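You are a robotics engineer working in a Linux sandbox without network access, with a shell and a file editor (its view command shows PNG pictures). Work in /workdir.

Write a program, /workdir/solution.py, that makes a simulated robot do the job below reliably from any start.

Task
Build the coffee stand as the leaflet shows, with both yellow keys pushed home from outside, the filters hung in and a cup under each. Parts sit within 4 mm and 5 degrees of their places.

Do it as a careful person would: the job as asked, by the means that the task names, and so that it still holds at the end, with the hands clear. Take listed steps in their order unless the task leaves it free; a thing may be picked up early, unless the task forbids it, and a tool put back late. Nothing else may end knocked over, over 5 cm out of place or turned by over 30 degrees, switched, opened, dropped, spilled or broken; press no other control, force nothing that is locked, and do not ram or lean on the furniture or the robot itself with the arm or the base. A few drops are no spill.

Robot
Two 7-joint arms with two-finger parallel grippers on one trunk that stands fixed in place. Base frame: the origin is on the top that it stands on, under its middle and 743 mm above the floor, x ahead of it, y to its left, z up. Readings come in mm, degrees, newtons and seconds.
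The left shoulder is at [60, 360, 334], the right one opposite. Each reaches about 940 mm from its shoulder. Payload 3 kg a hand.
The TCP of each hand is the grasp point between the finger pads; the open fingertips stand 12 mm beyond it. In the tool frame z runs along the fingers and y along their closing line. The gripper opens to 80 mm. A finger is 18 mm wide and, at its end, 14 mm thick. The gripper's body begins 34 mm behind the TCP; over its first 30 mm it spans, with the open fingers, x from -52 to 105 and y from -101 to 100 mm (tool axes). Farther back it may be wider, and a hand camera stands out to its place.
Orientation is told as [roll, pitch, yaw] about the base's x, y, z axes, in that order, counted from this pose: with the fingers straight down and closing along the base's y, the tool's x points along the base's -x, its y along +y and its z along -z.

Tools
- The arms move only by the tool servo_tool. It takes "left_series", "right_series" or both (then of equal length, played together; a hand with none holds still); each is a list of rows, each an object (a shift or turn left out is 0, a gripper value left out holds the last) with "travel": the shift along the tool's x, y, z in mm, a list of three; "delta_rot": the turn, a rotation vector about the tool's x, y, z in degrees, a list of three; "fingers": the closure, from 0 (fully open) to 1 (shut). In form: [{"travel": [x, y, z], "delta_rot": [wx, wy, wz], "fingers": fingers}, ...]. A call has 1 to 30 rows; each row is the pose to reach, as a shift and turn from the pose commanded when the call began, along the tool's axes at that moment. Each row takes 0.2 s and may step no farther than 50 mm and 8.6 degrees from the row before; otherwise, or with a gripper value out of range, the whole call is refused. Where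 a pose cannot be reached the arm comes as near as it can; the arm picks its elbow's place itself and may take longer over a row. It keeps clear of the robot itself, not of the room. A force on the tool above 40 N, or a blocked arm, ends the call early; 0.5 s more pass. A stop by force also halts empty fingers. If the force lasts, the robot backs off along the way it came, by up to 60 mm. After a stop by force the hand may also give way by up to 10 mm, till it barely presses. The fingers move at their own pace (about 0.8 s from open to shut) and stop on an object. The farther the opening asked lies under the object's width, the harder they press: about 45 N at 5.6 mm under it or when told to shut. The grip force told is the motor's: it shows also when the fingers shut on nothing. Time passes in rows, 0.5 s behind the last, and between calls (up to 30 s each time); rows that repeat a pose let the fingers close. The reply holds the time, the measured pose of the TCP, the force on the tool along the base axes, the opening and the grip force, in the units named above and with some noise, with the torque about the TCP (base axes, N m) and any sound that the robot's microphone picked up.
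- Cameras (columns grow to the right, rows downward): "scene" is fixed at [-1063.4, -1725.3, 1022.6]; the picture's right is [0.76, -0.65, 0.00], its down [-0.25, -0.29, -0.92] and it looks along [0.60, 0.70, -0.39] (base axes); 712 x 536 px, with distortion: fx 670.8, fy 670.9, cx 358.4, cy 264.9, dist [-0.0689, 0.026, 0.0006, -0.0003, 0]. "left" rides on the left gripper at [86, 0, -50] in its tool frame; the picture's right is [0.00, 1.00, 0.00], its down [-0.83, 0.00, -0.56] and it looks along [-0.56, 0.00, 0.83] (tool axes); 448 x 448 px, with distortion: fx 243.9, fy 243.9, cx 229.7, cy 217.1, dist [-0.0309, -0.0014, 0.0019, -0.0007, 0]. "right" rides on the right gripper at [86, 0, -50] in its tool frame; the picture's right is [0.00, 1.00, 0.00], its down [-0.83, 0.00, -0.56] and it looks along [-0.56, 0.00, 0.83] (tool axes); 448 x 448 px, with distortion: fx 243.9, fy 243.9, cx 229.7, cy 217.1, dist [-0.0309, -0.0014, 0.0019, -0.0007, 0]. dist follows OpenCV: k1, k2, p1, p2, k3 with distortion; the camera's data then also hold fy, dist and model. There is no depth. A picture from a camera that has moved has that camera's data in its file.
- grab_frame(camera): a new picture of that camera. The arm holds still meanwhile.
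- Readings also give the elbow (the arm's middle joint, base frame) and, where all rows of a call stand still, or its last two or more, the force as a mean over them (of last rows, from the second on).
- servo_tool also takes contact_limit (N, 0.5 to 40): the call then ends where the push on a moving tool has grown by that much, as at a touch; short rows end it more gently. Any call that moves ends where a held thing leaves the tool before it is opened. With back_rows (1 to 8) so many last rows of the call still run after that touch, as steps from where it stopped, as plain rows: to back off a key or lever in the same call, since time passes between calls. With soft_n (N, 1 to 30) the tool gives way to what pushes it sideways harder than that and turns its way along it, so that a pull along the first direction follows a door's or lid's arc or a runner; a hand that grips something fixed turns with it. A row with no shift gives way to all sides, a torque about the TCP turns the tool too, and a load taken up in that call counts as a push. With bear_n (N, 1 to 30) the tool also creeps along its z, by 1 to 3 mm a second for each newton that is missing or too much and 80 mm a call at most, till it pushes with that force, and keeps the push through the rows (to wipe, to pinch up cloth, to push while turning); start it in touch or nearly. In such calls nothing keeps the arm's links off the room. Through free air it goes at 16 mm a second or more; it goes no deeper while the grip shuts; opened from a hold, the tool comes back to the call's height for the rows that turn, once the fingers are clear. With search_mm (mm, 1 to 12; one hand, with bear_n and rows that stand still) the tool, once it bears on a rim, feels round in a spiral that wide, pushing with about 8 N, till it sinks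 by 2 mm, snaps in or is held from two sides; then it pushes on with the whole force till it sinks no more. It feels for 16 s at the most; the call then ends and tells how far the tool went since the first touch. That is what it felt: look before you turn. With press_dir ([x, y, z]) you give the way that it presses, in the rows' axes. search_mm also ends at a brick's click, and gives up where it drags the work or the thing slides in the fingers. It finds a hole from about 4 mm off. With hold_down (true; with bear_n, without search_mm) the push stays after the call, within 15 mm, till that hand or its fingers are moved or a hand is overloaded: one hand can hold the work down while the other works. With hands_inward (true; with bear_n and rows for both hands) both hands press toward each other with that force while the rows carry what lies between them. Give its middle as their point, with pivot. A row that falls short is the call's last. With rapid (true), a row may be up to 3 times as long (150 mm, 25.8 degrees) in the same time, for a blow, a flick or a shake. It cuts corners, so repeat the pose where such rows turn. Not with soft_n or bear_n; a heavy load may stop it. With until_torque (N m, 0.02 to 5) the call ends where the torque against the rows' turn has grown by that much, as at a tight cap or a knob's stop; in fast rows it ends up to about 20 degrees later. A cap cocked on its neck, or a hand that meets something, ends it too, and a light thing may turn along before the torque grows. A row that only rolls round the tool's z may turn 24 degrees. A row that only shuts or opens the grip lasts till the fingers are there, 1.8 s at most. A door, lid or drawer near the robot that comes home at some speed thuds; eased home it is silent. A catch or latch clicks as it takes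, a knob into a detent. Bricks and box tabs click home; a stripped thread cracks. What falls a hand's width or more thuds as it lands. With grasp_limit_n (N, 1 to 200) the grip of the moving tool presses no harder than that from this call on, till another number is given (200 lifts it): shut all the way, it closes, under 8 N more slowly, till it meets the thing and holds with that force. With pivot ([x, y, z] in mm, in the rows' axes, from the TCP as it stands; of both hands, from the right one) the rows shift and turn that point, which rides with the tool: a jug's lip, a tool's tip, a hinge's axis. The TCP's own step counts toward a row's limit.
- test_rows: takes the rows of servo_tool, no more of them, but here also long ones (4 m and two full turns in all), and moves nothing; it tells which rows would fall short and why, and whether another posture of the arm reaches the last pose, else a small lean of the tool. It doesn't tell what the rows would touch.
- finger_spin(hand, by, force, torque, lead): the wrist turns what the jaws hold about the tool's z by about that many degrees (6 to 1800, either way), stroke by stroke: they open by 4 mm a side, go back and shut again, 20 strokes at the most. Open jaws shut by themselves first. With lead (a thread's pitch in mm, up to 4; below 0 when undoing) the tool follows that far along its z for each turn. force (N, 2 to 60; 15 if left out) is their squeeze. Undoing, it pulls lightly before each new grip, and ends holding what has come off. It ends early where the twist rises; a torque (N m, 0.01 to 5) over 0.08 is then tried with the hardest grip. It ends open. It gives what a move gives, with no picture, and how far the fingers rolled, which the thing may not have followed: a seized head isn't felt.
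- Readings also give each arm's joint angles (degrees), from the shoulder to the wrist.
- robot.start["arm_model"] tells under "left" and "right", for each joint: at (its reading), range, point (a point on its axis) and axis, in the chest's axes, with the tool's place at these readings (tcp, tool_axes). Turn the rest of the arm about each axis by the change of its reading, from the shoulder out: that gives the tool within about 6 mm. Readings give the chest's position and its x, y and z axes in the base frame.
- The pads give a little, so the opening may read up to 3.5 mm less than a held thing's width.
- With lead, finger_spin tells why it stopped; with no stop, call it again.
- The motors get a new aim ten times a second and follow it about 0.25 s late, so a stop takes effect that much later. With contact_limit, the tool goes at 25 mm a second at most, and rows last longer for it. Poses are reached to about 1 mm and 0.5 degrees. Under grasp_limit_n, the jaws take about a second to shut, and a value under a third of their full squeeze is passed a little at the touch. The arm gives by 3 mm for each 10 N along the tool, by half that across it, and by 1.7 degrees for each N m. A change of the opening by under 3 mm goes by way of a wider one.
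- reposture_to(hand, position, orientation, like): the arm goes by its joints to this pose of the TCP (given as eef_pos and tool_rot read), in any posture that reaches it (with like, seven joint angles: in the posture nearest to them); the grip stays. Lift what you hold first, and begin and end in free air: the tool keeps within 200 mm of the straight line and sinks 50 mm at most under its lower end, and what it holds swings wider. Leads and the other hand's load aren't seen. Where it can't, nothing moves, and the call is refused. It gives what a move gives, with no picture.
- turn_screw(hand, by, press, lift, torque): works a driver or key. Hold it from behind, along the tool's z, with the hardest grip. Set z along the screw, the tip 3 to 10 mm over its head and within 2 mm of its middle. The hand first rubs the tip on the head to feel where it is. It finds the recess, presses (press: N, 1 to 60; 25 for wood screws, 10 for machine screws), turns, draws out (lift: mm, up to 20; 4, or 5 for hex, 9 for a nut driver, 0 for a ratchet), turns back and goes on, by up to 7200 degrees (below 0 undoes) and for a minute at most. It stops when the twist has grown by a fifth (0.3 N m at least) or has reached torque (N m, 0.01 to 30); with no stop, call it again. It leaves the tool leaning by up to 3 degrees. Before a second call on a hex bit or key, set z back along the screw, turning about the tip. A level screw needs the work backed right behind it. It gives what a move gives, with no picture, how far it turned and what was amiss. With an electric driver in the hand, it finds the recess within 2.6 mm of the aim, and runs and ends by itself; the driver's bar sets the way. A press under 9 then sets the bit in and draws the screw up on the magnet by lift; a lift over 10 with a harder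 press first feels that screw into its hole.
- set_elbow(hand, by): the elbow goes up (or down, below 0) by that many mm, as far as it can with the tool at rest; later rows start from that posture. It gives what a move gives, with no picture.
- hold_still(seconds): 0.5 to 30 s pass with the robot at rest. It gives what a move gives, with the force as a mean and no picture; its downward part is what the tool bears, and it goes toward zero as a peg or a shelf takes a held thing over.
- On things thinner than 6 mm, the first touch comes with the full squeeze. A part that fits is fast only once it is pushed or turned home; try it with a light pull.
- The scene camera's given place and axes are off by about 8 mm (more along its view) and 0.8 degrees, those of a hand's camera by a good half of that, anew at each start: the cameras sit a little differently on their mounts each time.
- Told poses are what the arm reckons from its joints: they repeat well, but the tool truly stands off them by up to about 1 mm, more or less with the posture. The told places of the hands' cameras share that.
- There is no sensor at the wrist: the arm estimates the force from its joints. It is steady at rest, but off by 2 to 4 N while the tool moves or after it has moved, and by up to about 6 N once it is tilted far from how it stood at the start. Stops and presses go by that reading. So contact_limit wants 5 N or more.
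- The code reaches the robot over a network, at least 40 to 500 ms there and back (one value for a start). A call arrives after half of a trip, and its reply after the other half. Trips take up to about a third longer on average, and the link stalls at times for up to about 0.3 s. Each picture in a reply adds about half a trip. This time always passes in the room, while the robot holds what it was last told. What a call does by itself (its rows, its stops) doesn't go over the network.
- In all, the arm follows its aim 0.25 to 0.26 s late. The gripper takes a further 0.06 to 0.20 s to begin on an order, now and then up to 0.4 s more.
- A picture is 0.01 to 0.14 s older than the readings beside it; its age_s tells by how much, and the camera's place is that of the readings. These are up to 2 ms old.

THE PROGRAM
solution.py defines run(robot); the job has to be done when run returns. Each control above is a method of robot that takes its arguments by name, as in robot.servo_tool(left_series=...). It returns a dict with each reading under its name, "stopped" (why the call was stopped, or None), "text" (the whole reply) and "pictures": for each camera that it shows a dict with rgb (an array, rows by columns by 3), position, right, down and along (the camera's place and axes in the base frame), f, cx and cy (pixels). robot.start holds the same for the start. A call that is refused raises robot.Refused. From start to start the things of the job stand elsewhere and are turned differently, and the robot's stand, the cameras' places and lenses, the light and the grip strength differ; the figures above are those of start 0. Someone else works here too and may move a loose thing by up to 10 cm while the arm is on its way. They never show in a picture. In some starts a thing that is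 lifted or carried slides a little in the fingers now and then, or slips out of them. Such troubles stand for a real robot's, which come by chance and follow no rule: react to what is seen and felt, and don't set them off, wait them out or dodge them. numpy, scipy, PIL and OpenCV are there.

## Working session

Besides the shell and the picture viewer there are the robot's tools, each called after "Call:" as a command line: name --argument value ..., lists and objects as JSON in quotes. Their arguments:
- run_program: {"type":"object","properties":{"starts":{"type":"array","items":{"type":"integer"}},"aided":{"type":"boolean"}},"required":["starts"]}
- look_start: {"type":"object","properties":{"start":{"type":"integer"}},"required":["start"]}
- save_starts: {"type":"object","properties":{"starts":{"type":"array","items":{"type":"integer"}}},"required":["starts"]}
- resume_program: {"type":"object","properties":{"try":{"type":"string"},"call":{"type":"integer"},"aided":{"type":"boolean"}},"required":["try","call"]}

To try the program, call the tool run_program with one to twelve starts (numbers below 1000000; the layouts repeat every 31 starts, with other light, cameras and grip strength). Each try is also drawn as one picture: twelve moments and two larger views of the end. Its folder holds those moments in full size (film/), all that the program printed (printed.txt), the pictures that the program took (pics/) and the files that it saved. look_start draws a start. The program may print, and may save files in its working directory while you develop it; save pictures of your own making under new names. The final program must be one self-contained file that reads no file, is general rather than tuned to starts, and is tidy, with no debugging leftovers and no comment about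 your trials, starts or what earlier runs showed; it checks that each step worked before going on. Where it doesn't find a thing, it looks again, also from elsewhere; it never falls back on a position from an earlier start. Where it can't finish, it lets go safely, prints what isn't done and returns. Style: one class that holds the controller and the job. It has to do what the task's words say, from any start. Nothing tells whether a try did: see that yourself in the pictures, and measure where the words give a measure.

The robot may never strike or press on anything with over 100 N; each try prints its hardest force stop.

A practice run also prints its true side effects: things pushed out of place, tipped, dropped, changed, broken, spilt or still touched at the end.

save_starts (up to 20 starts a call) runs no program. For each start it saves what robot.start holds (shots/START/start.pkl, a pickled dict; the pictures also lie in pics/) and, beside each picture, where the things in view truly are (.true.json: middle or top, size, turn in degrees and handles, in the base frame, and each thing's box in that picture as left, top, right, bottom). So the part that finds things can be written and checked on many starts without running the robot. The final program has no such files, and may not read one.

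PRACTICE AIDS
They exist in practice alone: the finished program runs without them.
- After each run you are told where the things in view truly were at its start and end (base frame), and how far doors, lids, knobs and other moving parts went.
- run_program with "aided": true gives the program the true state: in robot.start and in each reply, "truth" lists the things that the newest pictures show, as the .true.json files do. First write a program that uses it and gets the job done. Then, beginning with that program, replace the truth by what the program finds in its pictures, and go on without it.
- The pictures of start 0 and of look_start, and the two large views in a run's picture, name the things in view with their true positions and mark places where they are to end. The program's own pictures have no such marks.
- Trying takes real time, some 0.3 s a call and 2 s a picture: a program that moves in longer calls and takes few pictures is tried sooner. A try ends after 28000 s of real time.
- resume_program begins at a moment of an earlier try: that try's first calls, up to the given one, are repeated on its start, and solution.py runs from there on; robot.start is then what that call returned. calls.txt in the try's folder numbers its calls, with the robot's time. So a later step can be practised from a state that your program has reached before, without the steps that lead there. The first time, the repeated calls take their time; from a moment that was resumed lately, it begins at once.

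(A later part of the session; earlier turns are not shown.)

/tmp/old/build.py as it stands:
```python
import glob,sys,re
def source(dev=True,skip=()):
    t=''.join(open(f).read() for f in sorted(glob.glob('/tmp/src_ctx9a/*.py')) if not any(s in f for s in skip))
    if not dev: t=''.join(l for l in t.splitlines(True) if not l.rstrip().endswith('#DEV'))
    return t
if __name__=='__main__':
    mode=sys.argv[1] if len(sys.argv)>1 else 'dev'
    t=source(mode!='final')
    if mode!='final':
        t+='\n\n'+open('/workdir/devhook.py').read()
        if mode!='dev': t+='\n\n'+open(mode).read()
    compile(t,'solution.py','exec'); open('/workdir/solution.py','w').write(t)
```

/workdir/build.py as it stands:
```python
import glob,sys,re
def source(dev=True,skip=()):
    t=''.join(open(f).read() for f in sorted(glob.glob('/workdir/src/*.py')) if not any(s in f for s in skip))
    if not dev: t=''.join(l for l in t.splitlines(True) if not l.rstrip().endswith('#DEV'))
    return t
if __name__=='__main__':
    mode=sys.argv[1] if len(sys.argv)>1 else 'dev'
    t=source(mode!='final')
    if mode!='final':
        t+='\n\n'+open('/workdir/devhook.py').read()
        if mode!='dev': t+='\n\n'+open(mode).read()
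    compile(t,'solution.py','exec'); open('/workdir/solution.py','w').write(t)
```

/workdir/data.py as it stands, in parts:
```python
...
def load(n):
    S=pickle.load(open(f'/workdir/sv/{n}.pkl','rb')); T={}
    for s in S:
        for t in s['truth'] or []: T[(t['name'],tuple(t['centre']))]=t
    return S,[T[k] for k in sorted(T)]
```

Call:
run_program --starts '[100,101,102,103,104,105,106,107,108,109,110,111]' --aided false

```text
start 100: the program ran to its end; ended at 1158 s after 613 calls; force stops 0; side effects: none; picture: runs/023_start100/film.png
truly, at the start (base frame, mm): coffee stand base middle [228.0, -206.0, 15.0], turned -83.0 degrees; filter board middle [321.0, 57.0, 7.0], turned -3.0 degrees; painted upright middle [232.0, 205.0, 7.0], turned -16.0 degrees; tenon key middle [491.0, -179.0, 11.0], turned 14.0 degrees; enamel cup middle [400.0, -146.0, 29.0], turned -86.0 degrees; cloth filter middle [377.0, -398.0, 28.0], turned -51.0 degrees; painted upright middle [324.0, -415.0, 7.0], turned -56.0 degrees; tenon key middle [481.0, -393.0, 11.0], turned -127.0 degrees; enamel cup middle [395.0, -245.0, 29.0], turned 165.0 degrees; cloth filter middle [278.0, -660.0, 17.0], turned 165.0 degrees; leaflet middle [645.0, -226.0, 133.0], turned -90.0 degrees; filter drying rack middle [231.0, -551.0, 50.0], turned -100.0 degrees
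truly, at the end (base frame, mm): coffee stand base middle [336.0, -26.0, 15.0], turned -90.0 degrees; filter board middle [336.0, -26.0, 207.0], turned 90.0 degrees; painted upright middle [337.0, 99.0, 124.0], turned 90.0 degrees; tenon key middle [337.0, 99.0, 225.0], turned 90.0 degrees; enamel cup middle [326.0, 25.0, 56.0], turned -178.0 degrees; cloth filter middle [304.0, -79.0, 179.0], turned 180.0 degrees; painted upright middle [335.0, -150.0, 124.0], turned -90.0 degrees; tenon key middle [335.0, -151.0, 225.0], turned -90.0 degrees; enamel cup middle [324.0, -77.0, 56.0], turned 179.0 degrees; cloth filter middle [306.0, 26.0, 179.0], turned 180.0 degrees
The coffee stand is built.

start 101: the program ran to its end; ended at 1287 s after 690 calls; force stops 1, the hardest at 40 N; side effects: none; picture: runs/023_start101/film.png
truly, at the start (base frame, mm): coffee stand base middle [203.0, -111.0, 15.0], turned -178.0 degrees; filter board middle [354.0, 213.0, 7.0], turned 3.0 degrees; painted upright middle [267.0, 357.0, 7.0], turned -11.0 degrees; tenon key middle [402.0, 2.0, 11.0], turned 173.0 degrees; enamel cup middle [417.0, 98.0, 29.0], turned -87.0 degrees; cloth filter middle [120.0, -515.0, 17.0], turned 134.0 degrees; painted upright middle [317.0, -263.0, 7.0], turned -27.0 degrees; tenon key middle [460.0, -456.0, 11.0], turned 91.0 degrees; enamel cup middle [455.0, -136.0, 29.0], turned 177.0 degrees; cloth filter middle [447.0, -223.0, 27.0], turned -51.0 degrees; leaflet middle [631.0, -118.0, 133.0], turned -92.0 degrees; filter drying rack middle [276.0, -415.0, 50.0], turned -90.0 degrees
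truly, at the end (base frame, mm): coffee stand base middle [275.0, 129.0, 15.0], turned -154.0 degrees; filter board middle [275.0, 129.0, 207.0], turned 26.0 degrees; painted upright middle [388.0, 184.0, 124.0], turned -154.0 degrees; tenon key middle [388.0, 184.0, 225.0], turned 26.0 degrees; cloth filter middle [214.0, 135.0, 179.0], turned 116.0 degrees; painted upright middle [163.0, 75.0, 124.0], turned -154.0 degrees; tenon key middle [163.0, 75.0, 225.0], turned -154.0 degrees; enamel cup middle [317.0, 162.0, 56.0], turned 117.0 degrees; cloth filter middle [308.0, 181.0, 179.0], turned 116.0 degrees
The coffee stand is built.

start 102: the program ran to its end; ended at 1283 s after 669 calls; force stops 0; side effects: none; picture: runs/023_start102/film.png
truly, at the start (base frame, mm): coffee stand base middle [250.0, -107.0, 15.0], turned -97.0 degrees; filter board middle [313.0, 148.0, 7.0], turned -3.0 degrees; painted upright middle [324.0, 288.0, 7.0], turned 13.0 degrees; tenon key middle [389.0, 9.0, 11.0], turned -145.0 degrees; enamel cup middle [480.0, -49.0, 29.0], turned 165.0 degrees; painted upright middle [275.0, -362.0, 7.0], turned -5.0 degrees; tenon key middle [448.0, -332.0, 11.0], turned 116.0 degrees; enamel cup middle [423.0, -153.0, 29.0], turned -92.0 degrees; cloth filter middle [406.0, -522.0, 17.0], turned -119.0 degrees; filter drying rack middle [261.0, -471.0, 50.0], turned -95.0 degrees; leaflet middle [642.0, -100.0, 133.0], turned -89.0 degrees
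truly, at the end (base frame, mm): coffee stand base middle [344.0, -73.0, 15.0], turned -90.0 degrees; filter board middle [344.0, -72.0, 207.0], turned -90.0 degrees; painted upright middle [344.0, 52.0, 124.0], turned 90.0 degrees; tenon key middle [344.0, -198.0, 225.0], turned -90.0 degrees; enamel cup middle [333.0, -124.0, 56.0], turned 178.0 degrees; cloth filter middle [312.0, -21.0, 179.0], turned 180.0 degrees; painted upright middle [344.0, -198.0, 124.0], turned -90.0 degrees; tenon key middle [344.0, 52.0, 225.0], turned 90.0 degrees; enamel cup middle [332.0, -21.0, 56.0], turned -178.0 degrees; cloth filter middle [309.0, -127.0, 179.0], turned -178.0 degrees
The coffee stand is built.

start 103: the program ran to its end; ended at 1286 s after 723 calls; force stops 0; side effects: none; picture: runs/023_start103/film.png
truly, at the start (base frame, mm): coffee stand base middle [221.0, -83.0, 15.0], turned -93.0 degrees; filter board middle [323.0, 157.0, 7.0], turned 4.0 degrees; painted upright middle [204.0, 266.0, 7.0], turned 4.0 degrees; tenon key middle [470.0, 13.0, 11.0], turned -60.0 degrees; enamel cup middle [389.0, 17.0, 29.0], turned 103.0 degrees; cloth filter middle [238.0, -333.0, 25.0], turned 27.0 degrees; painted upright middle [324.0, -315.0, 7.0], turned -44.0 degrees; tenon key middle [166.0, -521.0, 11.0], turned -69.0 degrees; enamel cup middle [396.0, -159.0, 29.0], turned -168.0 degrees; cloth filter middle [385.0, -510.0, 55.0], turned 136.0 degrees; leaflet middle [613.0, -131.0, 133.0], turned -90.0 degrees; filter drying rack middle [320.0, -425.0, 50.0], turned -90.0 degrees
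truly, at the end (base frame, mm): coffee stand base middle [316.0, 26.0, 15.0], turned -93.0 degrees; filter board middle [316.0, 26.0, 207.0], turned 87.0 degrees; painted upright middle [323.0, 151.0, 124.0], turned 87.0 degrees; tenon key middle [309.0, -98.0, 225.0], turned -93.0 degrees; enamel cup middle [302.0, -24.0, 56.0], turned 175.0 degrees; cloth filter middle [283.0, -24.0, 179.0], turned 177.0 degrees; painted upright middle [309.0, -98.0, 124.0], turned -93.0 degrees; tenon key middle [323.0, 151.0, 225.0], turned 87.0 degrees; enamel cup middle [308.0, 78.0, 56.0], turned 178.0 degrees; cloth filter middle [290.0, 79.0, 179.0], turned 177.0 degrees
The coffee stand is built.

start 104: the program ran to its end; ended at 1221 s after 629 calls; force stops 0; side effects: none; picture: runs/023_start104/film.png
truly, at the start (base frame, mm): coffee stand base middle [266.0, -184.0, 15.0], turned -91.0 degrees; filter board middle [355.0, 48.0, 7.0], turned 0.0 degrees; painted upright middle [202.0, 182.0, 7.0], turned -17.0 degrees; tenon key middle [508.0, -159.0, 11.0], turned 84.0 degrees; enamel cup middle [397.0, -175.0, 29.0], turned 168.0 degrees; cloth filter middle [310.0, -622.0, 19.0], turned 53.0 degrees; painted upright middle [306.0, -410.0, 7.0], turned -2.0 degrees; tenon key middle [509.0, -267.0, 11.0], turned 75.0 degrees; enamel cup middle [438.0, -263.0, 29.0], turned -179.0 degrees; cloth filter middle [483.0, -645.0, 17.0], turned -73.0 degrees; leaflet middle [640.0, -189.0, 133.0], turned -90.0 degrees; filter drying rack middle [354.0, -536.0, 50.0], turned -94.0 degrees
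truly, at the end (base frame, mm): coffee stand base middle [352.0, -75.0, 15.0], turned -90.0 degrees; filter board middle [352.0, -75.0, 207.0], turned -90.0 degrees; painted upright middle [352.0, 50.0, 124.0], turned 90.0 degrees; tenon key middle [351.0, 50.0, 225.0], turned 90.0 degrees; enamel cup middle [339.0, -24.0, 56.0], turned -179.0 degrees; cloth filter middle [320.0, -23.0, 179.0], turned -180.0 degrees; painted upright middle [352.0, -200.0, 124.0], turned 90.0 degrees; tenon key middle [352.0, -200.0, 225.0], turned -90.0 degrees; enamel cup middle [341.0, -127.0, 56.0], turned 179.0 degrees; cloth filter middle [317.0, -130.0, 179.0], turned -178.0 degrees
The coffee stand is built.

start 105: the program ran to its end; ended at 1055 s after 563 calls; force stops 1, the hardest at 40 N; side effects: none; picture: runs/023_start105/film.png
truly, at the start (base frame, mm): coffee stand base middle [264.0, -95.0, 15.0], turned -86.0 degrees; filter board middle [364.0, 143.0, 7.0], turned 1.0 degrees; painted upright middle [356.0, 297.0, 7.0], turned 9.0 degrees; tenon key middle [455.0, 19.0, 11.0], turned 166.0 degrees; enamel cup middle [450.0, -62.0, 29.0], turned -138.0 degrees; cloth filter middle [180.0, -544.0, 17.0], turned 152.0 degrees; painted upright middle [322.0, -309.0, 7.0], turned 52.0 degrees; tenon key middle [502.0, -155.0, 11.0], turned -161.0 degrees; enamel cup middle [411.0, -172.0, 29.0], turned 69.0 degrees; cloth filter middle [277.0, -360.0, 27.0], turned 0.0 degrees; leaflet middle [644.0, -89.0, 133.0], turned -89.0 degrees; filter drying rack middle [347.0, -482.0, 50.0], turned -102.0 degrees
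truly, at the end (base frame, mm): coffee stand base middle [349.0, -93.0, 15.0], turned -88.0 degrees; filter board middle [349.0, -93.0, 207.0], turned 92.0 degrees; painted upright middle [345.0, 32.0, 124.0], turned -88.0 degrees; tenon key middle [354.0, -218.0, 225.0], turned -88.0 degrees; enamel cup middle [335.0, -41.0, 56.0], turned -176.0 degrees; cloth filter middle [319.0, -147.0, 179.0], turned -178.0 degrees; painted upright middle [353.0, -218.0, 124.0], turned 92.0 degrees; tenon key middle [345.0, 32.0, 225.0], turned 92.0 degrees; enamel cup middle [338.0, -146.0, 56.0], turned -178.0 degrees; cloth filter middle [316.0, -42.0, 179.0], turned -178.0 degrees
The coffee stand is built.

start 106: the program ran to its end; ended at 4177 s after 2434 calls; force stops 1, the hardest at 40 N; side effects: none; picture: runs/023_start106/film.png
truly, at the start (base frame, mm): coffee stand base middle [189.0, -95.0, 15.0], turned 103.0 degrees; filter board middle [353.0, 162.0, 7.0], turned 3.0 degrees; painted upright middle [259.0, 291.0, 7.0], turned 0.0 degrees; tenon key middle [482.0, -150.0, 11.0], turned 7.0 degrees; enamel cup middle [410.0, -25.0, 29.0], turned 27.0 degrees; cloth filter middle [247.0, -365.0, 65.0], turned -121.0 degrees; painted upright middle [354.0, -330.0, 7.0], turned 43.0 degrees; tenon key middle [504.0, -280.0, 11.0], turned -69.0 degrees; enamel cup middle [383.0, -165.0, 29.0], turned 8.0 degrees; cloth filter middle [465.0, -560.0, 17.0], turned 14.0 degrees; leaflet middle [639.0, -100.0, 133.0], turned -90.0 degrees; filter drying rack middle [324.0, -436.0, 50.0], turned -103.0 degrees
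truly, at the end (base frame, mm): coffee stand base middle [310.0, -95.0, 15.0], turned 103.0 degrees; filter board middle [311.0, -94.0, 207.0], turned -77.0 degrees; painted upright middle [282.0, 27.0, 124.0], turned 103.0 degrees; tenon key middle [482.0, -150.0, 11.0], turned 7.0 degrees; enamel cup middle [288.0, -48.0, 56.0], turned -165.0 degrees; cloth filter middle [309.0, -655.0, 17.0], turned -35.0 degrees; painted upright middle [339.0, -216.0, 124.0], turned -77.0 degrees; enamel cup middle [311.0, -147.0, 56.0], turned -169.0 degrees; cloth filter middle [465.0, -560.0, 17.0], turned 14.0 degrees
Giving up: a key is nowhere to be seen
Not done: 2 x key, 2 x filter

start 107: the program ran to its end; ended at 1484 s after 874 calls; force stops 0; side effects: none; picture: runs/023_start107/film.png
truly, at the start (base frame, mm): coffee stand base middle [300.0, -260.0, 15.0], turned -72.0 degrees; filter board middle [194.0, -15.0, 7.0], turned 50.0 degrees; painted upright middle [164.0, 112.0, 7.0], turned 42.0 degrees; tenon key middle [436.0, -9.0, 11.0], turned -42.0 degrees; enamel cup middle [391.0, -83.0, 29.0], turned 32.0 degrees; cloth filter middle [445.0, -475.0, 21.0], turned 44.0 degrees; painted upright middle [509.0, -386.0, 7.0], turned 23.0 degrees; tenon key middle [600.0, -205.0, 11.0], turned -155.0 degrees; enamel cup middle [482.0, -146.0, 29.0], turned -73.0 degrees; cloth filter middle [751.0, -313.0, 17.0], turned -77.0 degrees; leaflet middle [579.0, 34.0, 133.0], turned -45.0 degrees; filter drying rack middle [586.0, -464.0, 50.0], turned -43.0 degrees
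truly, at the end (base frame, mm): coffee stand base middle [311.0, -189.0, 15.0], turned -72.0 degrees; filter board middle [311.0, -189.0, 207.0], turned -72.0 degrees; painted upright middle [273.0, -70.0, 124.0], turned -72.0 degrees; tenon key middle [273.0, -70.0, 225.0], turned 108.0 degrees; enamel cup middle [285.0, -143.0, 56.0], turned -162.0 degrees; cloth filter middle [267.0, -150.0, 179.0], turned -160.0 degrees; painted upright middle [349.0, -308.0, 124.0], turned 107.0 degrees; tenon key middle [349.0, -308.0, 225.0], turned -73.0 degrees; enamel cup middle [316.0, -241.0, 56.0], turned -164.0 degrees; cloth filter middle [296.0, -248.0, 179.0], turned -162.0 degrees
The coffee stand is built.

start 108: the program ran to its end; ended at 1268 s after 702 calls; force stops 1, the hardest at 40 N; side effects: none; picture: runs/023_start108/film.png
truly, at the start (base frame, mm): coffee stand base middle [236.0, -175.0, 15.0], turned -90.0 degrees; filter board middle [355.0, 45.0, 7.0], turned 0.0 degrees; painted upright middle [237.0, 208.0, 7.0], turned 34.0 degrees; tenon key middle [377.0, -31.0, 11.0], turned 7.0 degrees; enamel cup middle [434.0, -123.0, 29.0], turned -160.0 degrees; cloth filter middle [262.0, -452.0, 64.0], turned -100.0 degrees; painted upright middle [328.0, -444.0, 7.0], turned -10.0 degrees; tenon key middle [468.0, -566.0, 11.0], turned 90.0 degrees; enamel cup middle [447.0, -287.0, 29.0], turned 121.0 degrees; cloth filter middle [294.0, -637.0, 17.0], turned 14.0 degrees; filter drying rack middle [188.0, -540.0, 50.0], turned -84.0 degrees; leaflet middle [624.0, -309.0, 133.0], turned -92.0 degrees
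truly, at the end (base frame, mm): coffee stand base middle [331.0, -32.0, 15.0], turned -90.0 degrees; filter board middle [332.0, -32.0, 207.0], turned -90.0 degrees; painted upright middle [331.0, -156.0, 124.0], turned -90.0 degrees; tenon key middle [331.0, -157.0, 225.0], turned -90.0 degrees; enamel cup middle [320.0, 20.0, 56.0], turned -179.0 degrees; cloth filter middle [301.0, 20.0, 179.0], turned 180.0 degrees; painted upright middle [332.0, 93.0, 124.0], turned 90.0 degrees; tenon key middle [332.0, 93.0, 225.0], turned 90.0 degrees; enamel cup middle [320.0, -83.0, 56.0], turned 177.0 degrees; cloth filter middle [300.0, -83.0, 179.0], turned -180.0 degrees
The coffee stand is built.

start 109: the program ran to its end; ended at 1347 s after 704 calls; force stops 1, the hardest at 40 N; side effects: none; picture: runs/023_start109/film.png
truly, at the start (base frame, mm): coffee stand base middle [269.0, -76.0, 15.0], turned -91.0 degrees; filter board middle [337.0, 150.0, 7.0], turned -1.0 degrees; painted upright middle [358.0, 273.0, 7.0], turned -11.0 degrees; tenon key middle [448.0, -230.0, 11.0], turned 0.0 degrees; enamel cup middle [444.0, -11.0, 29.0], turned 2.0 degrees; cloth filter middle [338.0, -291.0, 31.0], turned -149.0 degrees; painted upright middle [327.0, -298.0, 7.0], turned -24.0 degrees; tenon key middle [482.0, -343.0, 11.0], turned 95.0 degrees; enamel cup middle [436.0, -89.0, 29.0], turned 180.0 degrees; cloth filter middle [157.0, -494.0, 44.0], turned 91.0 degrees; leaflet middle [609.0, -144.0, 133.0], turned -89.0 degrees; filter drying rack middle [281.0, -442.0, 50.0], turned -93.0 degrees
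truly, at the end (base frame, mm): coffee stand base middle [316.0, -4.0, 15.0], turned -90.0 degrees; filter board middle [316.0, -4.0, 207.0], turned 90.0 degrees; painted upright middle [316.0, 121.0, 124.0], turned 90.0 degrees; tenon key middle [316.0, 121.0, 225.0], turned 90.0 degrees; enamel cup middle [305.0, 47.0, 56.0], turned -179.0 degrees; cloth filter middle [284.0, 48.0, 179.0], turned -180.0 degrees; painted upright middle [316.0, -129.0, 124.0], turned -90.0 degrees; tenon key middle [316.0, -130.0, 225.0], turned -90.0 degrees; enamel cup middle [304.0, -55.0, 56.0], turned 179.0 degrees; cloth filter middle [285.0, -56.0, 179.0], turned -180.0 degrees
The coffee stand is built.

start 110: the program ran to its end; ended at 859 s after 540 calls; force stops 0; side effects: none; picture: runs/023_start110/film.png
truly, at the start (base frame, mm): coffee stand base middle [238.0, -44.0, 15.0], turned -95.0 degrees; filter board middle [360.0, 209.0, 7.0], turned 0.0 degrees; painted upright middle [303.0, 323.0, 7.0], turned 5.0 degrees; tenon key middle [421.0, 106.0, 11.0], turned 57.0 degrees; enamel cup middle [446.0, 6.0, 29.0], turned 3.0 degrees; cloth filter middle [186.0, -521.0, 17.0], turned -156.0 degrees; painted upright middle [359.0, -255.0, 7.0], turned 4.0 degrees; tenon key middle [492.0, -75.0, 11.0], turned -43.0 degrees; enamel cup middle [379.0, -79.0, 29.0], turned -89.0 degrees; cloth filter middle [337.0, -405.0, 65.0], turned -79.0 degrees; leaflet middle [639.0, 9.0, 133.0], turned -88.0 degrees
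truly, at the end (base frame, mm): coffee stand base middle [322.0, -8.0, 15.0], turned -90.0 degrees; filter board middle [322.0, -8.0, 207.0], turned 90.0 degrees; painted upright middle [321.0, 116.0, 124.0], turned 90.0 degrees; tenon key middle [321.0, 117.0, 225.0], turned 90.0 degrees; enamel cup middle [311.0, 45.0, 56.0], turned 180.0 degrees; cloth filter middle [290.0, -60.0, 179.0], turned -180.0 degrees; painted upright middle [323.0, -133.0, 124.0], turned -90.0 degrees; tenon key middle [322.0, -134.0, 225.0], turned -90.0 degrees; enamel cup middle [310.0, -60.0, 56.0], turned 179.0 degrees; cloth filter middle [291.0, 44.0, 179.0], turned -180.0 degrees
The coffee stand is built.

start 111: the program ran to its end; ended at 1209 s after 660 calls; force stops 2, the hardest at 40 N; side effects: none; picture: runs/023_start111/film.png
truly, at the start (base frame, mm): coffee stand base middle [170.0, -42.0, 15.0], turned -101.0 degrees; filter board middle [345.0, 200.0, 7.0], turned 3.0 degrees; painted upright middle [241.0, 355.0, 7.0], turned -8.0 degrees; tenon key middle [472.0, -119.0, 11.0], turned 158.0 degrees; enamel cup middle [411.0, 23.0, 29.0], turned -62.0 degrees; cloth filter middle [280.0, -307.0, 64.0], turned -90.0 degrees; painted upright middle [330.0, -263.0, 7.0], turned 34.0 degrees; tenon key middle [277.0, -497.0, 11.0], turned 140.0 degrees; enamel cup middle [337.0, -176.0, 29.0], turned 179.0 degrees; cloth filter middle [483.0, -339.0, 20.0], turned 61.0 degrees; leaflet middle [639.0, -50.0, 133.0], turned -90.0 degrees; filter drying rack middle [320.0, -373.0, 50.0], turned -93.0 degrees
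truly, at the end (base frame, mm): coffee stand base middle [300.0, 54.0, 15.0], turned -101.0 degrees; filter board middle [301.0, 54.0, 207.0], turned 79.0 degrees; painted upright middle [323.0, 176.0, 124.0], turned 79.0 degrees; tenon key middle [277.0, -69.0, 225.0], turned -100.0 degrees; enamel cup middle [298.0, 106.0, 56.0], turned 171.0 degrees; cloth filter middle [277.0, 113.0, 179.0], turned 170.0 degrees; painted upright middle [278.0, -69.0, 124.0], turned -100.0 degrees; tenon key middle [324.0, 176.0, 225.0], turned 79.0 degrees; enamel cup middle [279.0, 5.0, 56.0], turned 170.0 degrees; cloth filter middle [261.0, 9.0, 179.0], turned 170.0 degrees
The coffee stand is built.
```

View /workdir/runs/023_start106/film.png

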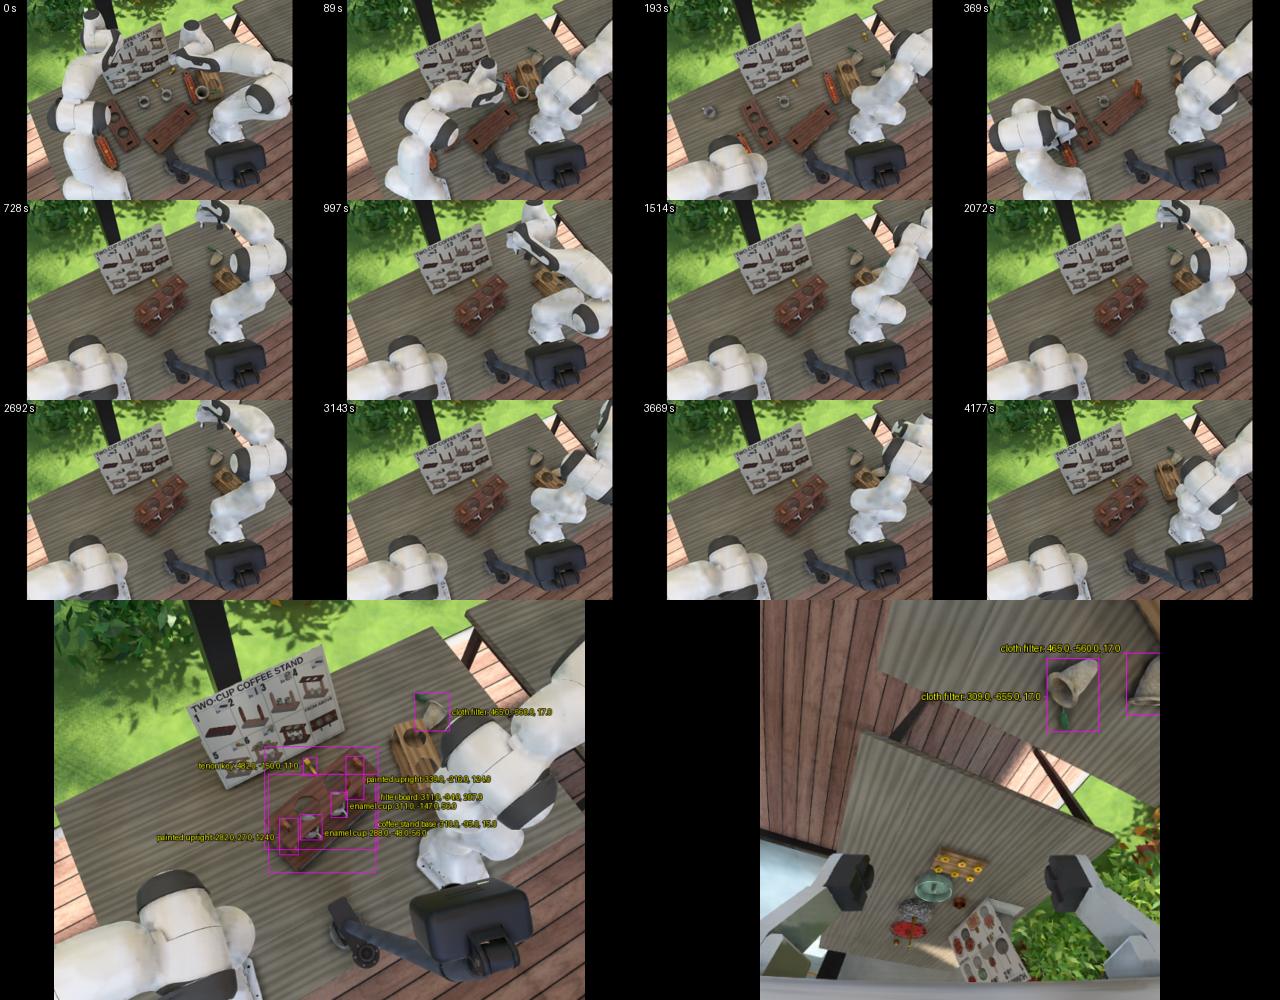

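```bash
cd /workdir/runs/023_start106 && ls | head -20 && ls pics | wc -l && ls film && head -c 1500 calls.txt && wc calls.txt
```

```text
calls.txt
film
film.png
pics
printed.txt
solution.py
1530
00_0s.png
01_89s.png
02_193s.png
03_369s.png
04_728s.png
05_997s.png
06_1514s.png
07_2072s.png
08_2692s.png
09_3143s.png
10_3669s.png
11_4177s.png
1 2.3 s reposture_to
2 4.7 s reposture_to
3 6.7 s reposture_to
4 6.9 s grab_frame
5 8.8 s reposture_to
6 10.5 s reposture_to
7 10.8 s grab_frame
8 13.0 s reposture_to
9 14.9 s reposture_to
10 15.2 s grab_frame
11 17.4 s reposture_to
12 17.7 s grab_frame
13 19.9 s reposture_to
14 21.9 s reposture_to
15 24.0 s reposture_to
16 26.5 s reposture_to
17 28.9 s reposture_to
18 29.1 s grab_frame
19 31.5 s reposture_to
20 31.8 s grab_frame
21 33.9 s reposture_to
22 35.8 s reposture_to
23 36.0 s grab_frame
24 37.8 s reposture_to
25 38.0 s grab_frame
26 39.8 s reposture_to
27 41.4 s reposture_to
28 41.6 s grab_frame
29 43.8 s reposture_to
30 45.9 s reposture_to
31 46.2 s grab_frame
32 48.8 s reposture_to
33 49.1 s grab_frame
34 51.0 s reposture_to
35 51.2 s grab_frame
36 70.7 s reposture_to
37 73.7 s reposture_to
38 76.7 s reposture_to
39 78.9 s reposture_to
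40 79.1 s grab_frame
41 81.1 s servo_tool
42 83.6 s servo_tool
43 86.2 s servo_tool
44 87.6 s servo_tool
45 89.4 s servo_tool
46 90.6 s reposture_to
47 93.7 s reposture_to
48 94.0 s grab_frame
49 95.9 s servo_tool
50 100.6 s servo_tool
51 102.0 s servo_tool
52 103.5 s servo_tool
53 104.9 s servo_tool
54 105.1 s grab_frame
55 112.8 s reposture_to
56 115.7 s reposture_to
57 117.0 s servo_tool
58 119.5 s reposture_to
59 121.8 s reposture_to
60 122.1 s grab_frame
61 123.7 s servo_tool
62 126.3 s servo_tool
63 127.6 s servo_tool
64 129.0 s servo_tool
65 130.9 s servo_tool
66 133.2 s reposture_to
67 135.5 s reposture_to
68 135.7 s grab_fra 2434  9736 62142 calls.txt
```

```bash
cd /workdir/runs/023_start106 && awk '$2>560 && $2<760' calls.txt | awk '{printf "%s:%s:%s ", $1,$2,substr($4,1,4)}'; echo; ls pics | head -8; ls pics | grep png | wc -l; cat pics/$(ls pics | grep json | sed -n 40p) | head -c 700
```

```text
296:560.5:serv 297:562.3:serv 298:562.6:grab 299:563.7:serv 300:565.4:serv 301:566.7:serv 302:568.4:serv 303:569.7:serv 304:569.9:grab 305:571.8:repo 306:574.4:repo 307:577.2:repo 308:579.7:repo 309:581.8:serv 310:584.2:repo 311:586.4:repo 312:589.4:repo 313:590.7:repo 314:591.0:grab 315:593.5:serv 316:596.1:serv 317:597.5:serv 318:598.8:serv 319:600.8:serv 320:602.2:repo 321:604.4:repo 322:604.6:grab 323:605.7:serv 324:607.1:serv 325:607.3:grab 326:608.5:serv 327:611.8:serv 328:613.6:serv 329:615.5:serv 330:617.0:serv 331:618.6:serv 332:618.8:grab 333:620.7:serv 334:623.3:repo 335:625.3:repo 336:625.6:grab 337:627.2:serv 338:630.5:serv 339:632.3:serv 340:633.7:serv 341:635.4:serv 342:636.8:repo 343:639.4:repo 344:641.1:hold 345:642.3:serv 346:644.0:serv 347:645.8:repo 348:646.1:grab 349:648.0:repo 350:648.2:grab 351:650.4:repo 352:652.5:repo 353:652.7:grab 354:655.6:repo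 355:655.9:grab 356:658.3:repo 357:658.5:grab 358:661.1:repo 359:663.0:repo 360:663.2:grab 361:669.0:repo 362:671.3:repo 363:673.9:repo 364:676.6:repo 365:676.8:grab 366:678.7:repo 367:680.4:repo 368:680.7:grab 369:682.9:repo 370:684.9:repo 371:685.1:grab 372:687.4:repo 373:687.6:grab 374:689.8:repo 375:691.9:repo 376:694.1:repo 377:696.8:repo 378:699.2:repo 379:699.4:grab 380:701.8:repo 381:702.0:grab 382:704.1:repo 383:706.0:repo 384:706.3:grab 385:708.0:repo 386:708.2:grab 387:710.0:repo 388:711.6:repo 389:711.8:grab 390:714.0:repo 391:715.9:repo 392:716.1:grab 393:718.0:repo 394:718.3:grab 395:720.3:repo 396:720.6:grab 397:728.4:repo 398:731.2:repo 399:731.4:grab 400:734.1:repo 401:736.0:repo 402:736.2:grab 403:739.4:repo 404:741.4:repo 405:744.2:repo 406:746.5:repo 407:749.5:repo 408:749.8:grab 409:752.9:repo 410:756.2:repo 411:758.2:repo 
000_left.json
000_left.png
000_right.json
000_right.png
000_scene.json
000_scene.png
005_left.json
005_left.png
765
{"position": [329.9, -30.5, 399.6], "right": [-0.94, 0.341, 0.0003], "down": [0.3218, 0.8868, 0.3318], "along": [0.1129, 0.3119, -0.9434], "f": 243.9, "cx": 229.7, "cy": 217.1, "fy": 243.9, "dist": [-0.0309, -0.0014, 0.0019, -0.0007, 0], "model": "radial", "age_s": 0.11}
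```

```bash
cd /workdir/runs/023_start106 && python3 - <<'E'
import glob,json,re
fs=sorted(glob.glob('pics/*.json'),key=lambda f:int(re.search(r'(\d+)_',f[5:]).group(1)))
for f in fs:
    n=int(re.search(r'(\d+)_',f[5:]).group(1))
    if 40<=n<=130:
        j=json.load(open(f)); print(f[5:-5],j['position'],[round(x,2) for x in j['along']])
E
grep -n grab calls.txt | awk -F: '{print NR, $2}' | sed -n '60,85p'
```

```text
041_right [330.9, -658.5, 450.6] [0.17, -0.0, -0.98]
043_right [150.1, -658.9, 451.2] [0.04, -0.1, -0.99]
050_left [309.0, -109.5, 182.3] [0.42, -0.38, -0.83]
060_left [475.9, 394.0, 182.3] [0.55, -0.11, -0.83]
068_left [477.8, 395.4, 182.7] [0.55, -0.1, -0.83]
076_right [429.6, -326.6, 163.2] [0.52, 0.2, -0.83]
086_right [548.5, -811.6, 164.2] [0.15, 0.54, -0.83]
093_right [547.6, -814.5, 165.3] [0.15, 0.55, -0.82]
099_right [289.3, -300.0, 266.4] [-0.11, -0.01, -0.99]
101_right [288.6, -345.0, 267.1] [-0.11, -0.01, -0.99]
116_right [191.4, -744.8, 120.5] [0.47, 0.79, -0.39]
123_right [165.5, -782.5, 118.1] [0.44, 0.79, -0.43]
126_right [308.9, -855.5, 239.8] [0.0, 0.67, -0.74]
128_right [436.6, -654.8, 288.6] [-0.42, 0.0, -0.91]
60 325 607.3 s grab_frame
61 332 618.8 s grab_frame
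62 336 625.6 s grab_frame
63 348 646.1 s grab_frame
64 350 648.2 s grab_frame
65 353 652.7 s grab_frame
66 355 655.9 s grab_frame
67 357 658.5 s grab_frame
68 360 663.2 s grab_frame
69 365 676.8 s grab_frame
70 368 680.7 s grab_frame
71 371 685.1 s grab_frame
72 373 687.6 s grab_frame
73 379 699.4 s grab_frame
74 381 702.0 s grab_frame
75 384 706.3 s grab_frame
76 386 708.2 s grab_frame
77 389 711.8 s grab_frame
78 392 716.1 s grab_frame
79 394 718.3 s grab_frame
80 396 720.6 s grab_frame
81 399 731.4 s grab_frame
82 402 736.2 s grab_frame
83 408 749.8 s grab_frame
84 413 761.1 s grab_frame
85 415 763.5 s grab_frame
```

```bash
cd /workdir/runs/023_start106 && python3 - <<'E'
import glob,json,re,cv2,numpy as np
fs=sorted(glob.glob('pics/*.json'),key=lambda f:int(re.search(r'(\d+)_',f[5:]).group(1)))
ims=[]
for f in fs:
    n=int(re.search(r'(\d+)_',f[5:]).group(1))
    if n in (86,93) or 340<=n<=430:
        j=json.load(open(f)); print(f[5:-5],j['position'],[round(x,2) for x in j['along']])
        if len(ims)<12:
            im=cv2.imread(f[:-5]+'.png'); cv2.putText(im,str(n),(5,25),0,0.8,(0,255,255),2); ims.append(cv2.resize(im,(336,336)))
cv2.imwrite('/workdir/v/m.png',np.vstack([np.hstack(ims[i:i+4]) for i in range(0,12,4)]))
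E
```

```text
086_right [548.5, -811.6, 164.2] [0.15, 0.54, -0.83]
093_right [547.6, -814.5, 165.3] [0.15, 0.55, -0.82]
341_left [271.0, -214.6, 133.1] [0.34, 0.45, -0.83]
347_left [270.9, -211.6, 209.0] [0.34, 0.44, -0.83]
358_right [356.6, 106.6, 171.6] [-0.02, 0.37, -0.93]
366_right [238.2, -111.3, 368.3] [0.37, 0.09, -0.93]
369_right [239.7, -110.7, 338.2] [0.35, 0.08, -0.93]
376_right [261.6, -105.1, 375.8] [0.35, 0.08, -0.93]
381_right [490.0, -707.2, 155.0] [0.54, -0.15, -0.83]
393_right [472.5, -227.1, 285.1] [0.42, -0.0, -0.91]
395_right [472.3, -226.8, 285.4] [0.42, -0.0, -0.91]
398_right [599.4, -428.3, 235.5] [-0.0, 0.67, -0.74]
401_right [395.2, -430.2, 332.9] [0.47, 0.47, -0.74]
403_right [470.4, -98.2, 402.7] [0.3, -0.3, -0.91]
406_right [569.4, -278.9, 438.8] [0.07, 0.12, -0.99]
411_left [330.0, 59.4, 449.6] [0.18, 0.0, -0.98]
414_left [330.1, -30.6, 399.8] [0.12, 0.31, -0.94]
417_left [330.6, 300.1, 450.2] [0.18, -0.0, -0.98]
419_left [300.4, 219.4, 400.3] [0.1, -0.55, -0.83]
426_right [329.8, -168.7, 451.3] [0.18, -0.0, -0.98]
428_right [299.6, -249.6, 421.7] [0.07, -0.4, -0.91]
```

View /workdir/v/m.png

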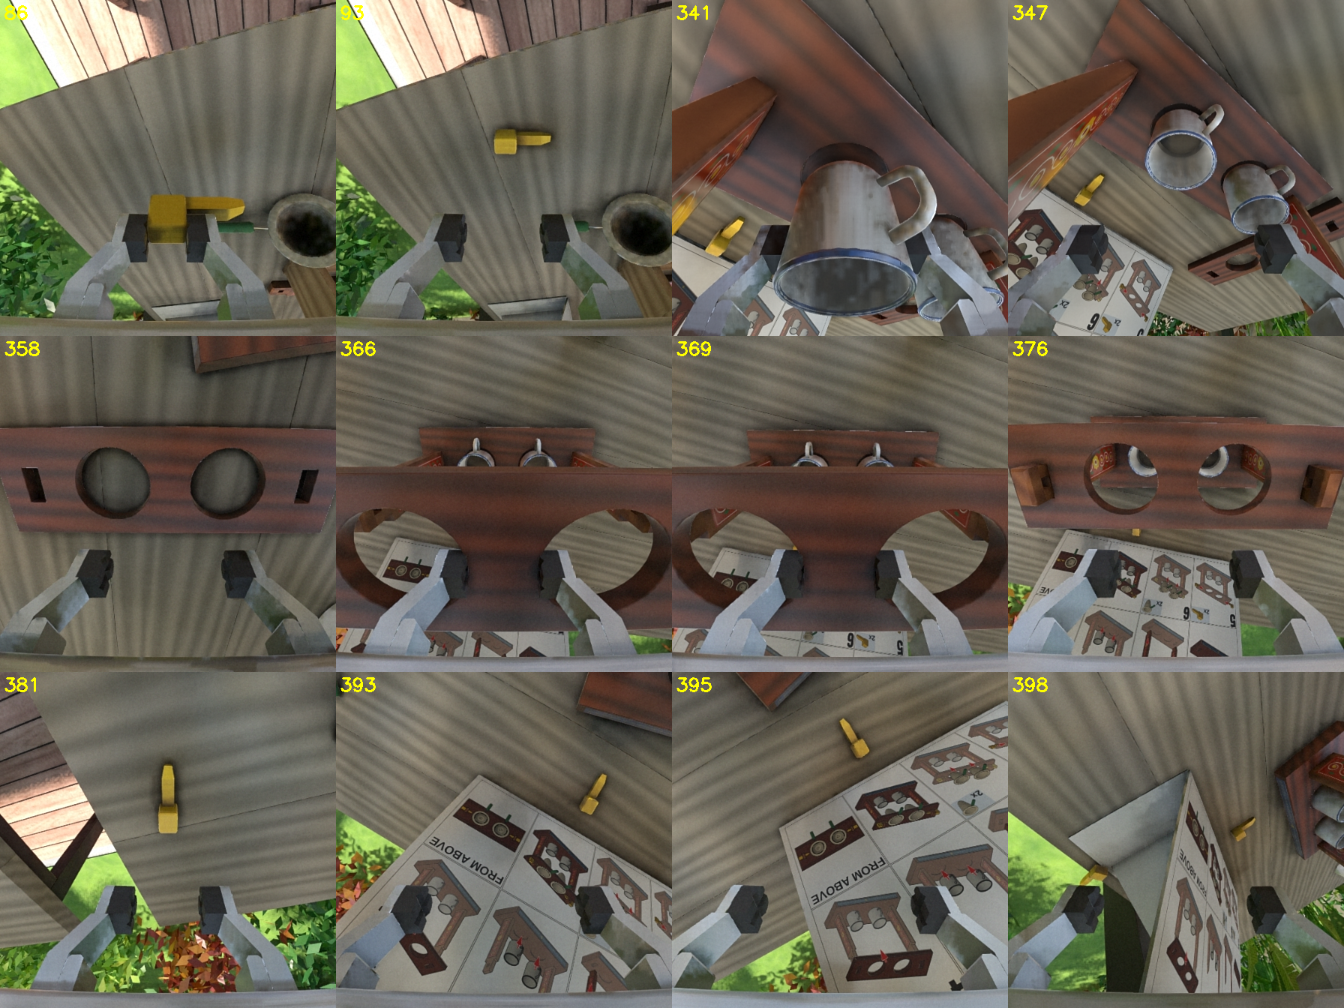

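```bash
cd /workdir/runs/023_start106 && python3 - <<'E'
import cv2,numpy as np
ims=[cv2.resize(cv2.imread(f'pics/{n}_right.png'),(640,640),interpolation=cv2.INTER_CUBIC) for n in (398,401,403,406)]
cv2.imwrite('/workdir/v/m.png',np.vstack([np.hstack(ims[:2]),np.hstack(ims[2:])]))
E
```

```text
(no output)
```

View /workdir/v/m.png

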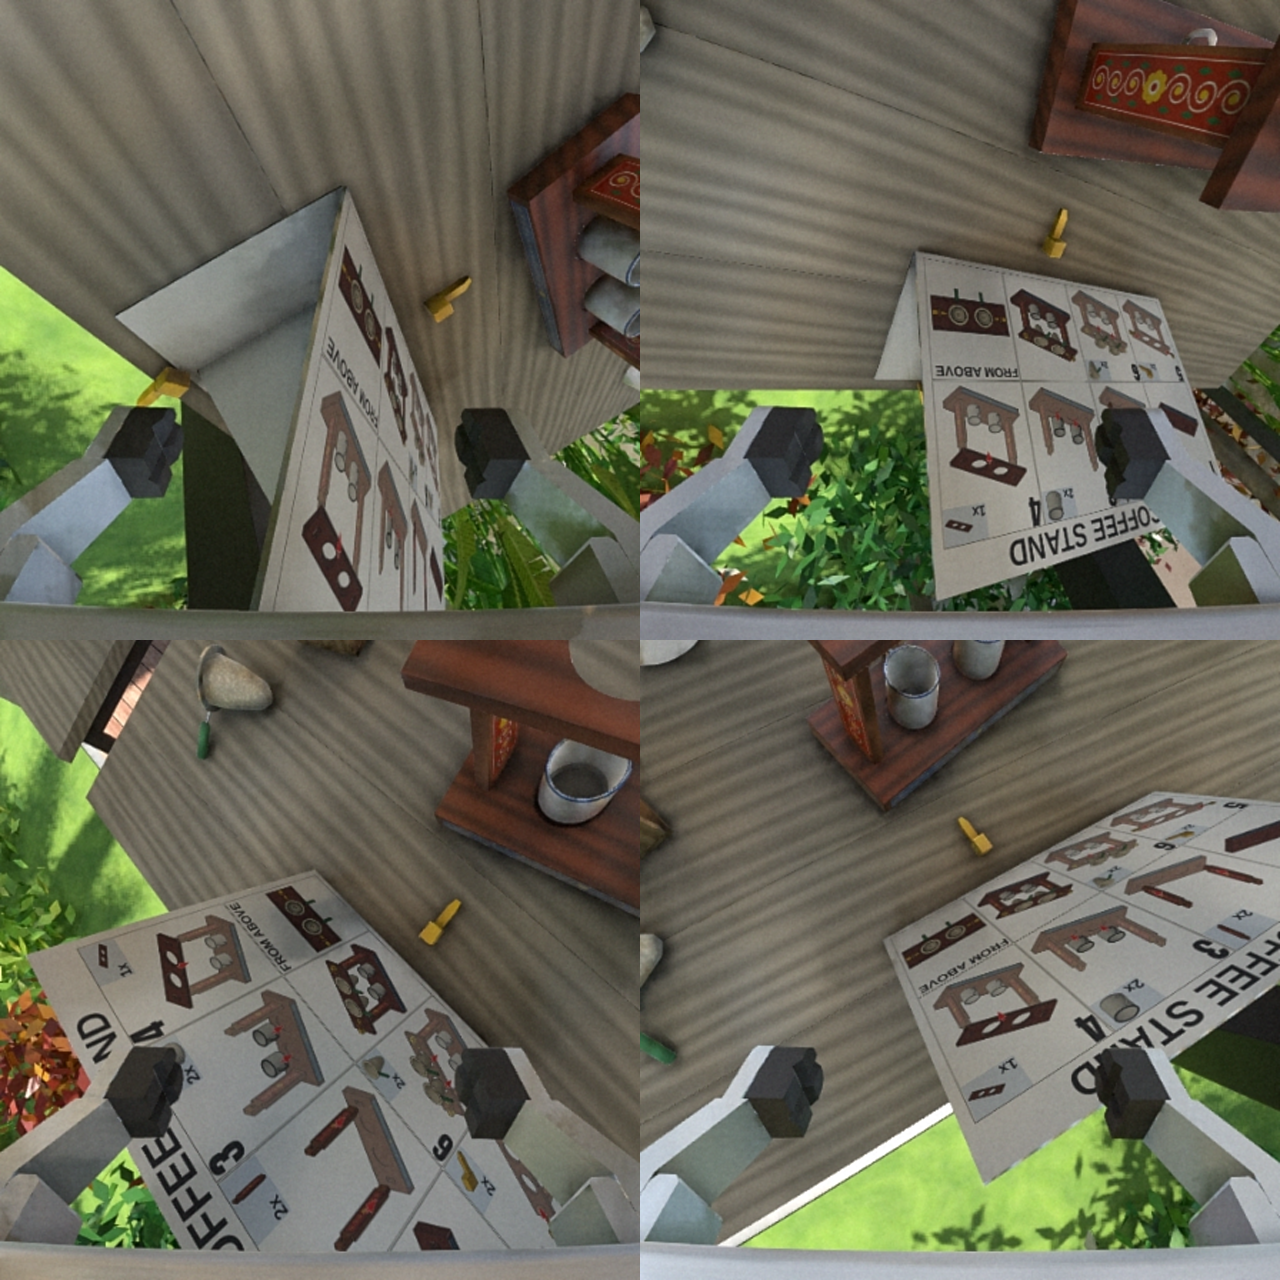

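```bash
cd /workdir && grep -i -h "force\b.*[0-9][0-9] N\|above 40\|a force" runs/022_*/log.txt | cut -c1-220 | head -20; echo; for d in runs/022_* runs/021_*; do echo -n "$d: "; grep -c "slipped" $d/log.txt; done | tr '\n' ' '; sed -n 1,40p dev.py | cut -c1-200
```

```text
[605 1209s r1830]   repos l dq=16 [359.3  22.5 325. ] F [-0.6  0.3 -1.8] op 12.5 stopped (left hand): the force on the tool passed its limit at 40 N (the readings are from after the stop); th
[124 221s r459]   servo l contac=12 [318.   -9.8  39.5] F [ -0.6  -1.5 -10.3] op 41.8 stopped in row 3 (left hand): the force on the tool passed its limit at 40 N (the readings are from after the 
[151 284s r548]   servo l contac=7 [ 224.2 -104.7   39.6] F [ 1.3 -2.3  0.8] op 60.1 stopped in row 9 (left hand): the force on the tool passed its limit at 40 N (the readings are from after the 
[110 216s r432]   servo l  [275.5 129.8  41. ] F [ 0.5 -0.4  1.3] op 59.7 stopped in row 1 (left hand): the force on the tool passed its limit at 40 N (the readings are from after the 
[61 129s r336]   servo l  [171.3 -40.9  39.7] F [-0.4 -3.6 -0.2] op 56.0 stopped in row 1 (left hand): the force on the tool passed its limit at 40 N (the readings are from after the 

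runs/022_start62: 1 runs/022_start63: 1 runs/022_start64: 1 runs/022_start65: 3 runs/022_start66: 3 runs/022_start67: 2 runs/022_start68: 0 runs/022_start69: 2 runs/022_start70: 0 runs/022_start72: 0 runs/022_start73: 3 runs/022_start80: 2 runs/021_start36: 1 runs/021_start45: 0 runs/021_start46: 1 runs/021_start47: 1 runs/021_start49: 2 runs/021_start50: 0 runs/021_start53: 5 runs/021_start55: 1 runs/021_start57: 2 runs/021_start58: 0 runs/021_start60: 0 runs/021_start61: 3 import build,pickle,time,sys
open('/workdir/_sol.py','w').write(build.source())
import _sol
from _sol import *
from data import load
from mont import mont
np.set_printoptions(precision=2,suppress=True,linewidth=200)
KIND={'cloth filter':'filter','coffee stand base':'base','enamel cup':'cup','filter board':'board','filter drying rack':'rack','leaflet':'leaflet','painted upright':'upright','tenon key':'key'}
def mk(n,extra=()):
    S,T=load(n); job=CoffeeStand(Record(start=S[0]['start'])); V=[]
    for s in list(S)+list(extra):
        job.state=s['st']; V.append(job.make_view(s['cam'],s['pic']))
    return job,V,T
def true_thing(t):
    k=KIND[t['name']]; P=pose([*t['centre'][:2],0])@turn('z',t['yaw'])
    if k=='rack': P=P@turn('z',90)
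    if k=='key': P=P@turn('z',180)@shift(-7)
    if k=='cup': P=P@shift(-11.5)
    if k=='upright': P=P@shift(-114,0,7)
    if k=='leaflet': P=P@turn('z',90)@shift(-78)
    return part(k,P)
def overlay(job,view,things,scale=2,crop=None,gain=None,flip=True):
    im=view.rgb[...,::-1].astype(float); im=np.clip(im*(gain or 110/np.median(im)),0,255).astype(np.uint8)
    x0=y0=0
    if crop is not None:
        c=job.project(view,np.array([crop[0]],float))[0]; r=crop[1]; x0,y0=int(c[0]-r),int(c[1]-r)
        im=cv2.warpAffine(im,np.float32([[1,0,-x0],[0,1,-y0]]),(2*r,2*r))
    im=cv2.resize(im,None,fx=scale,fy=scale,interpolation=cv2.INTER_CUBIC)
    for t in things:
        if t.kind not in LOOKS: continue
        p,d=job.visible_edges(t,view,[o for o in job.things if o is not t])
        if len(p):
            for u in (job.project(view,carry(t.pose,p))-[x0,y0]+.5)*scale-.5:
                cv2.circle(im,(int(u[0]*16),int(u[1]*16)),14,(255,0,255) if t.kind!='upright' else (255,255,0),-1,cv2.LINE_AA,4)
    return np.ascontiguousarray(im[::-1,::-1]) if flip else im
def calib(job,V,T):
    for h in HANDS: job.find_pads(h,[v for v in V if v.hand==h][:6])
    th=[true_thing(t) for t in T]; job.things+=[t for t in th if t.kind not in('filter','upright')]
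    bb=[t for t in th if t.kind in('base','board')]
    job.fit(bb,V,reaches=(6,5,4,3,2,2,2),calibrate=True); return th,bb
```

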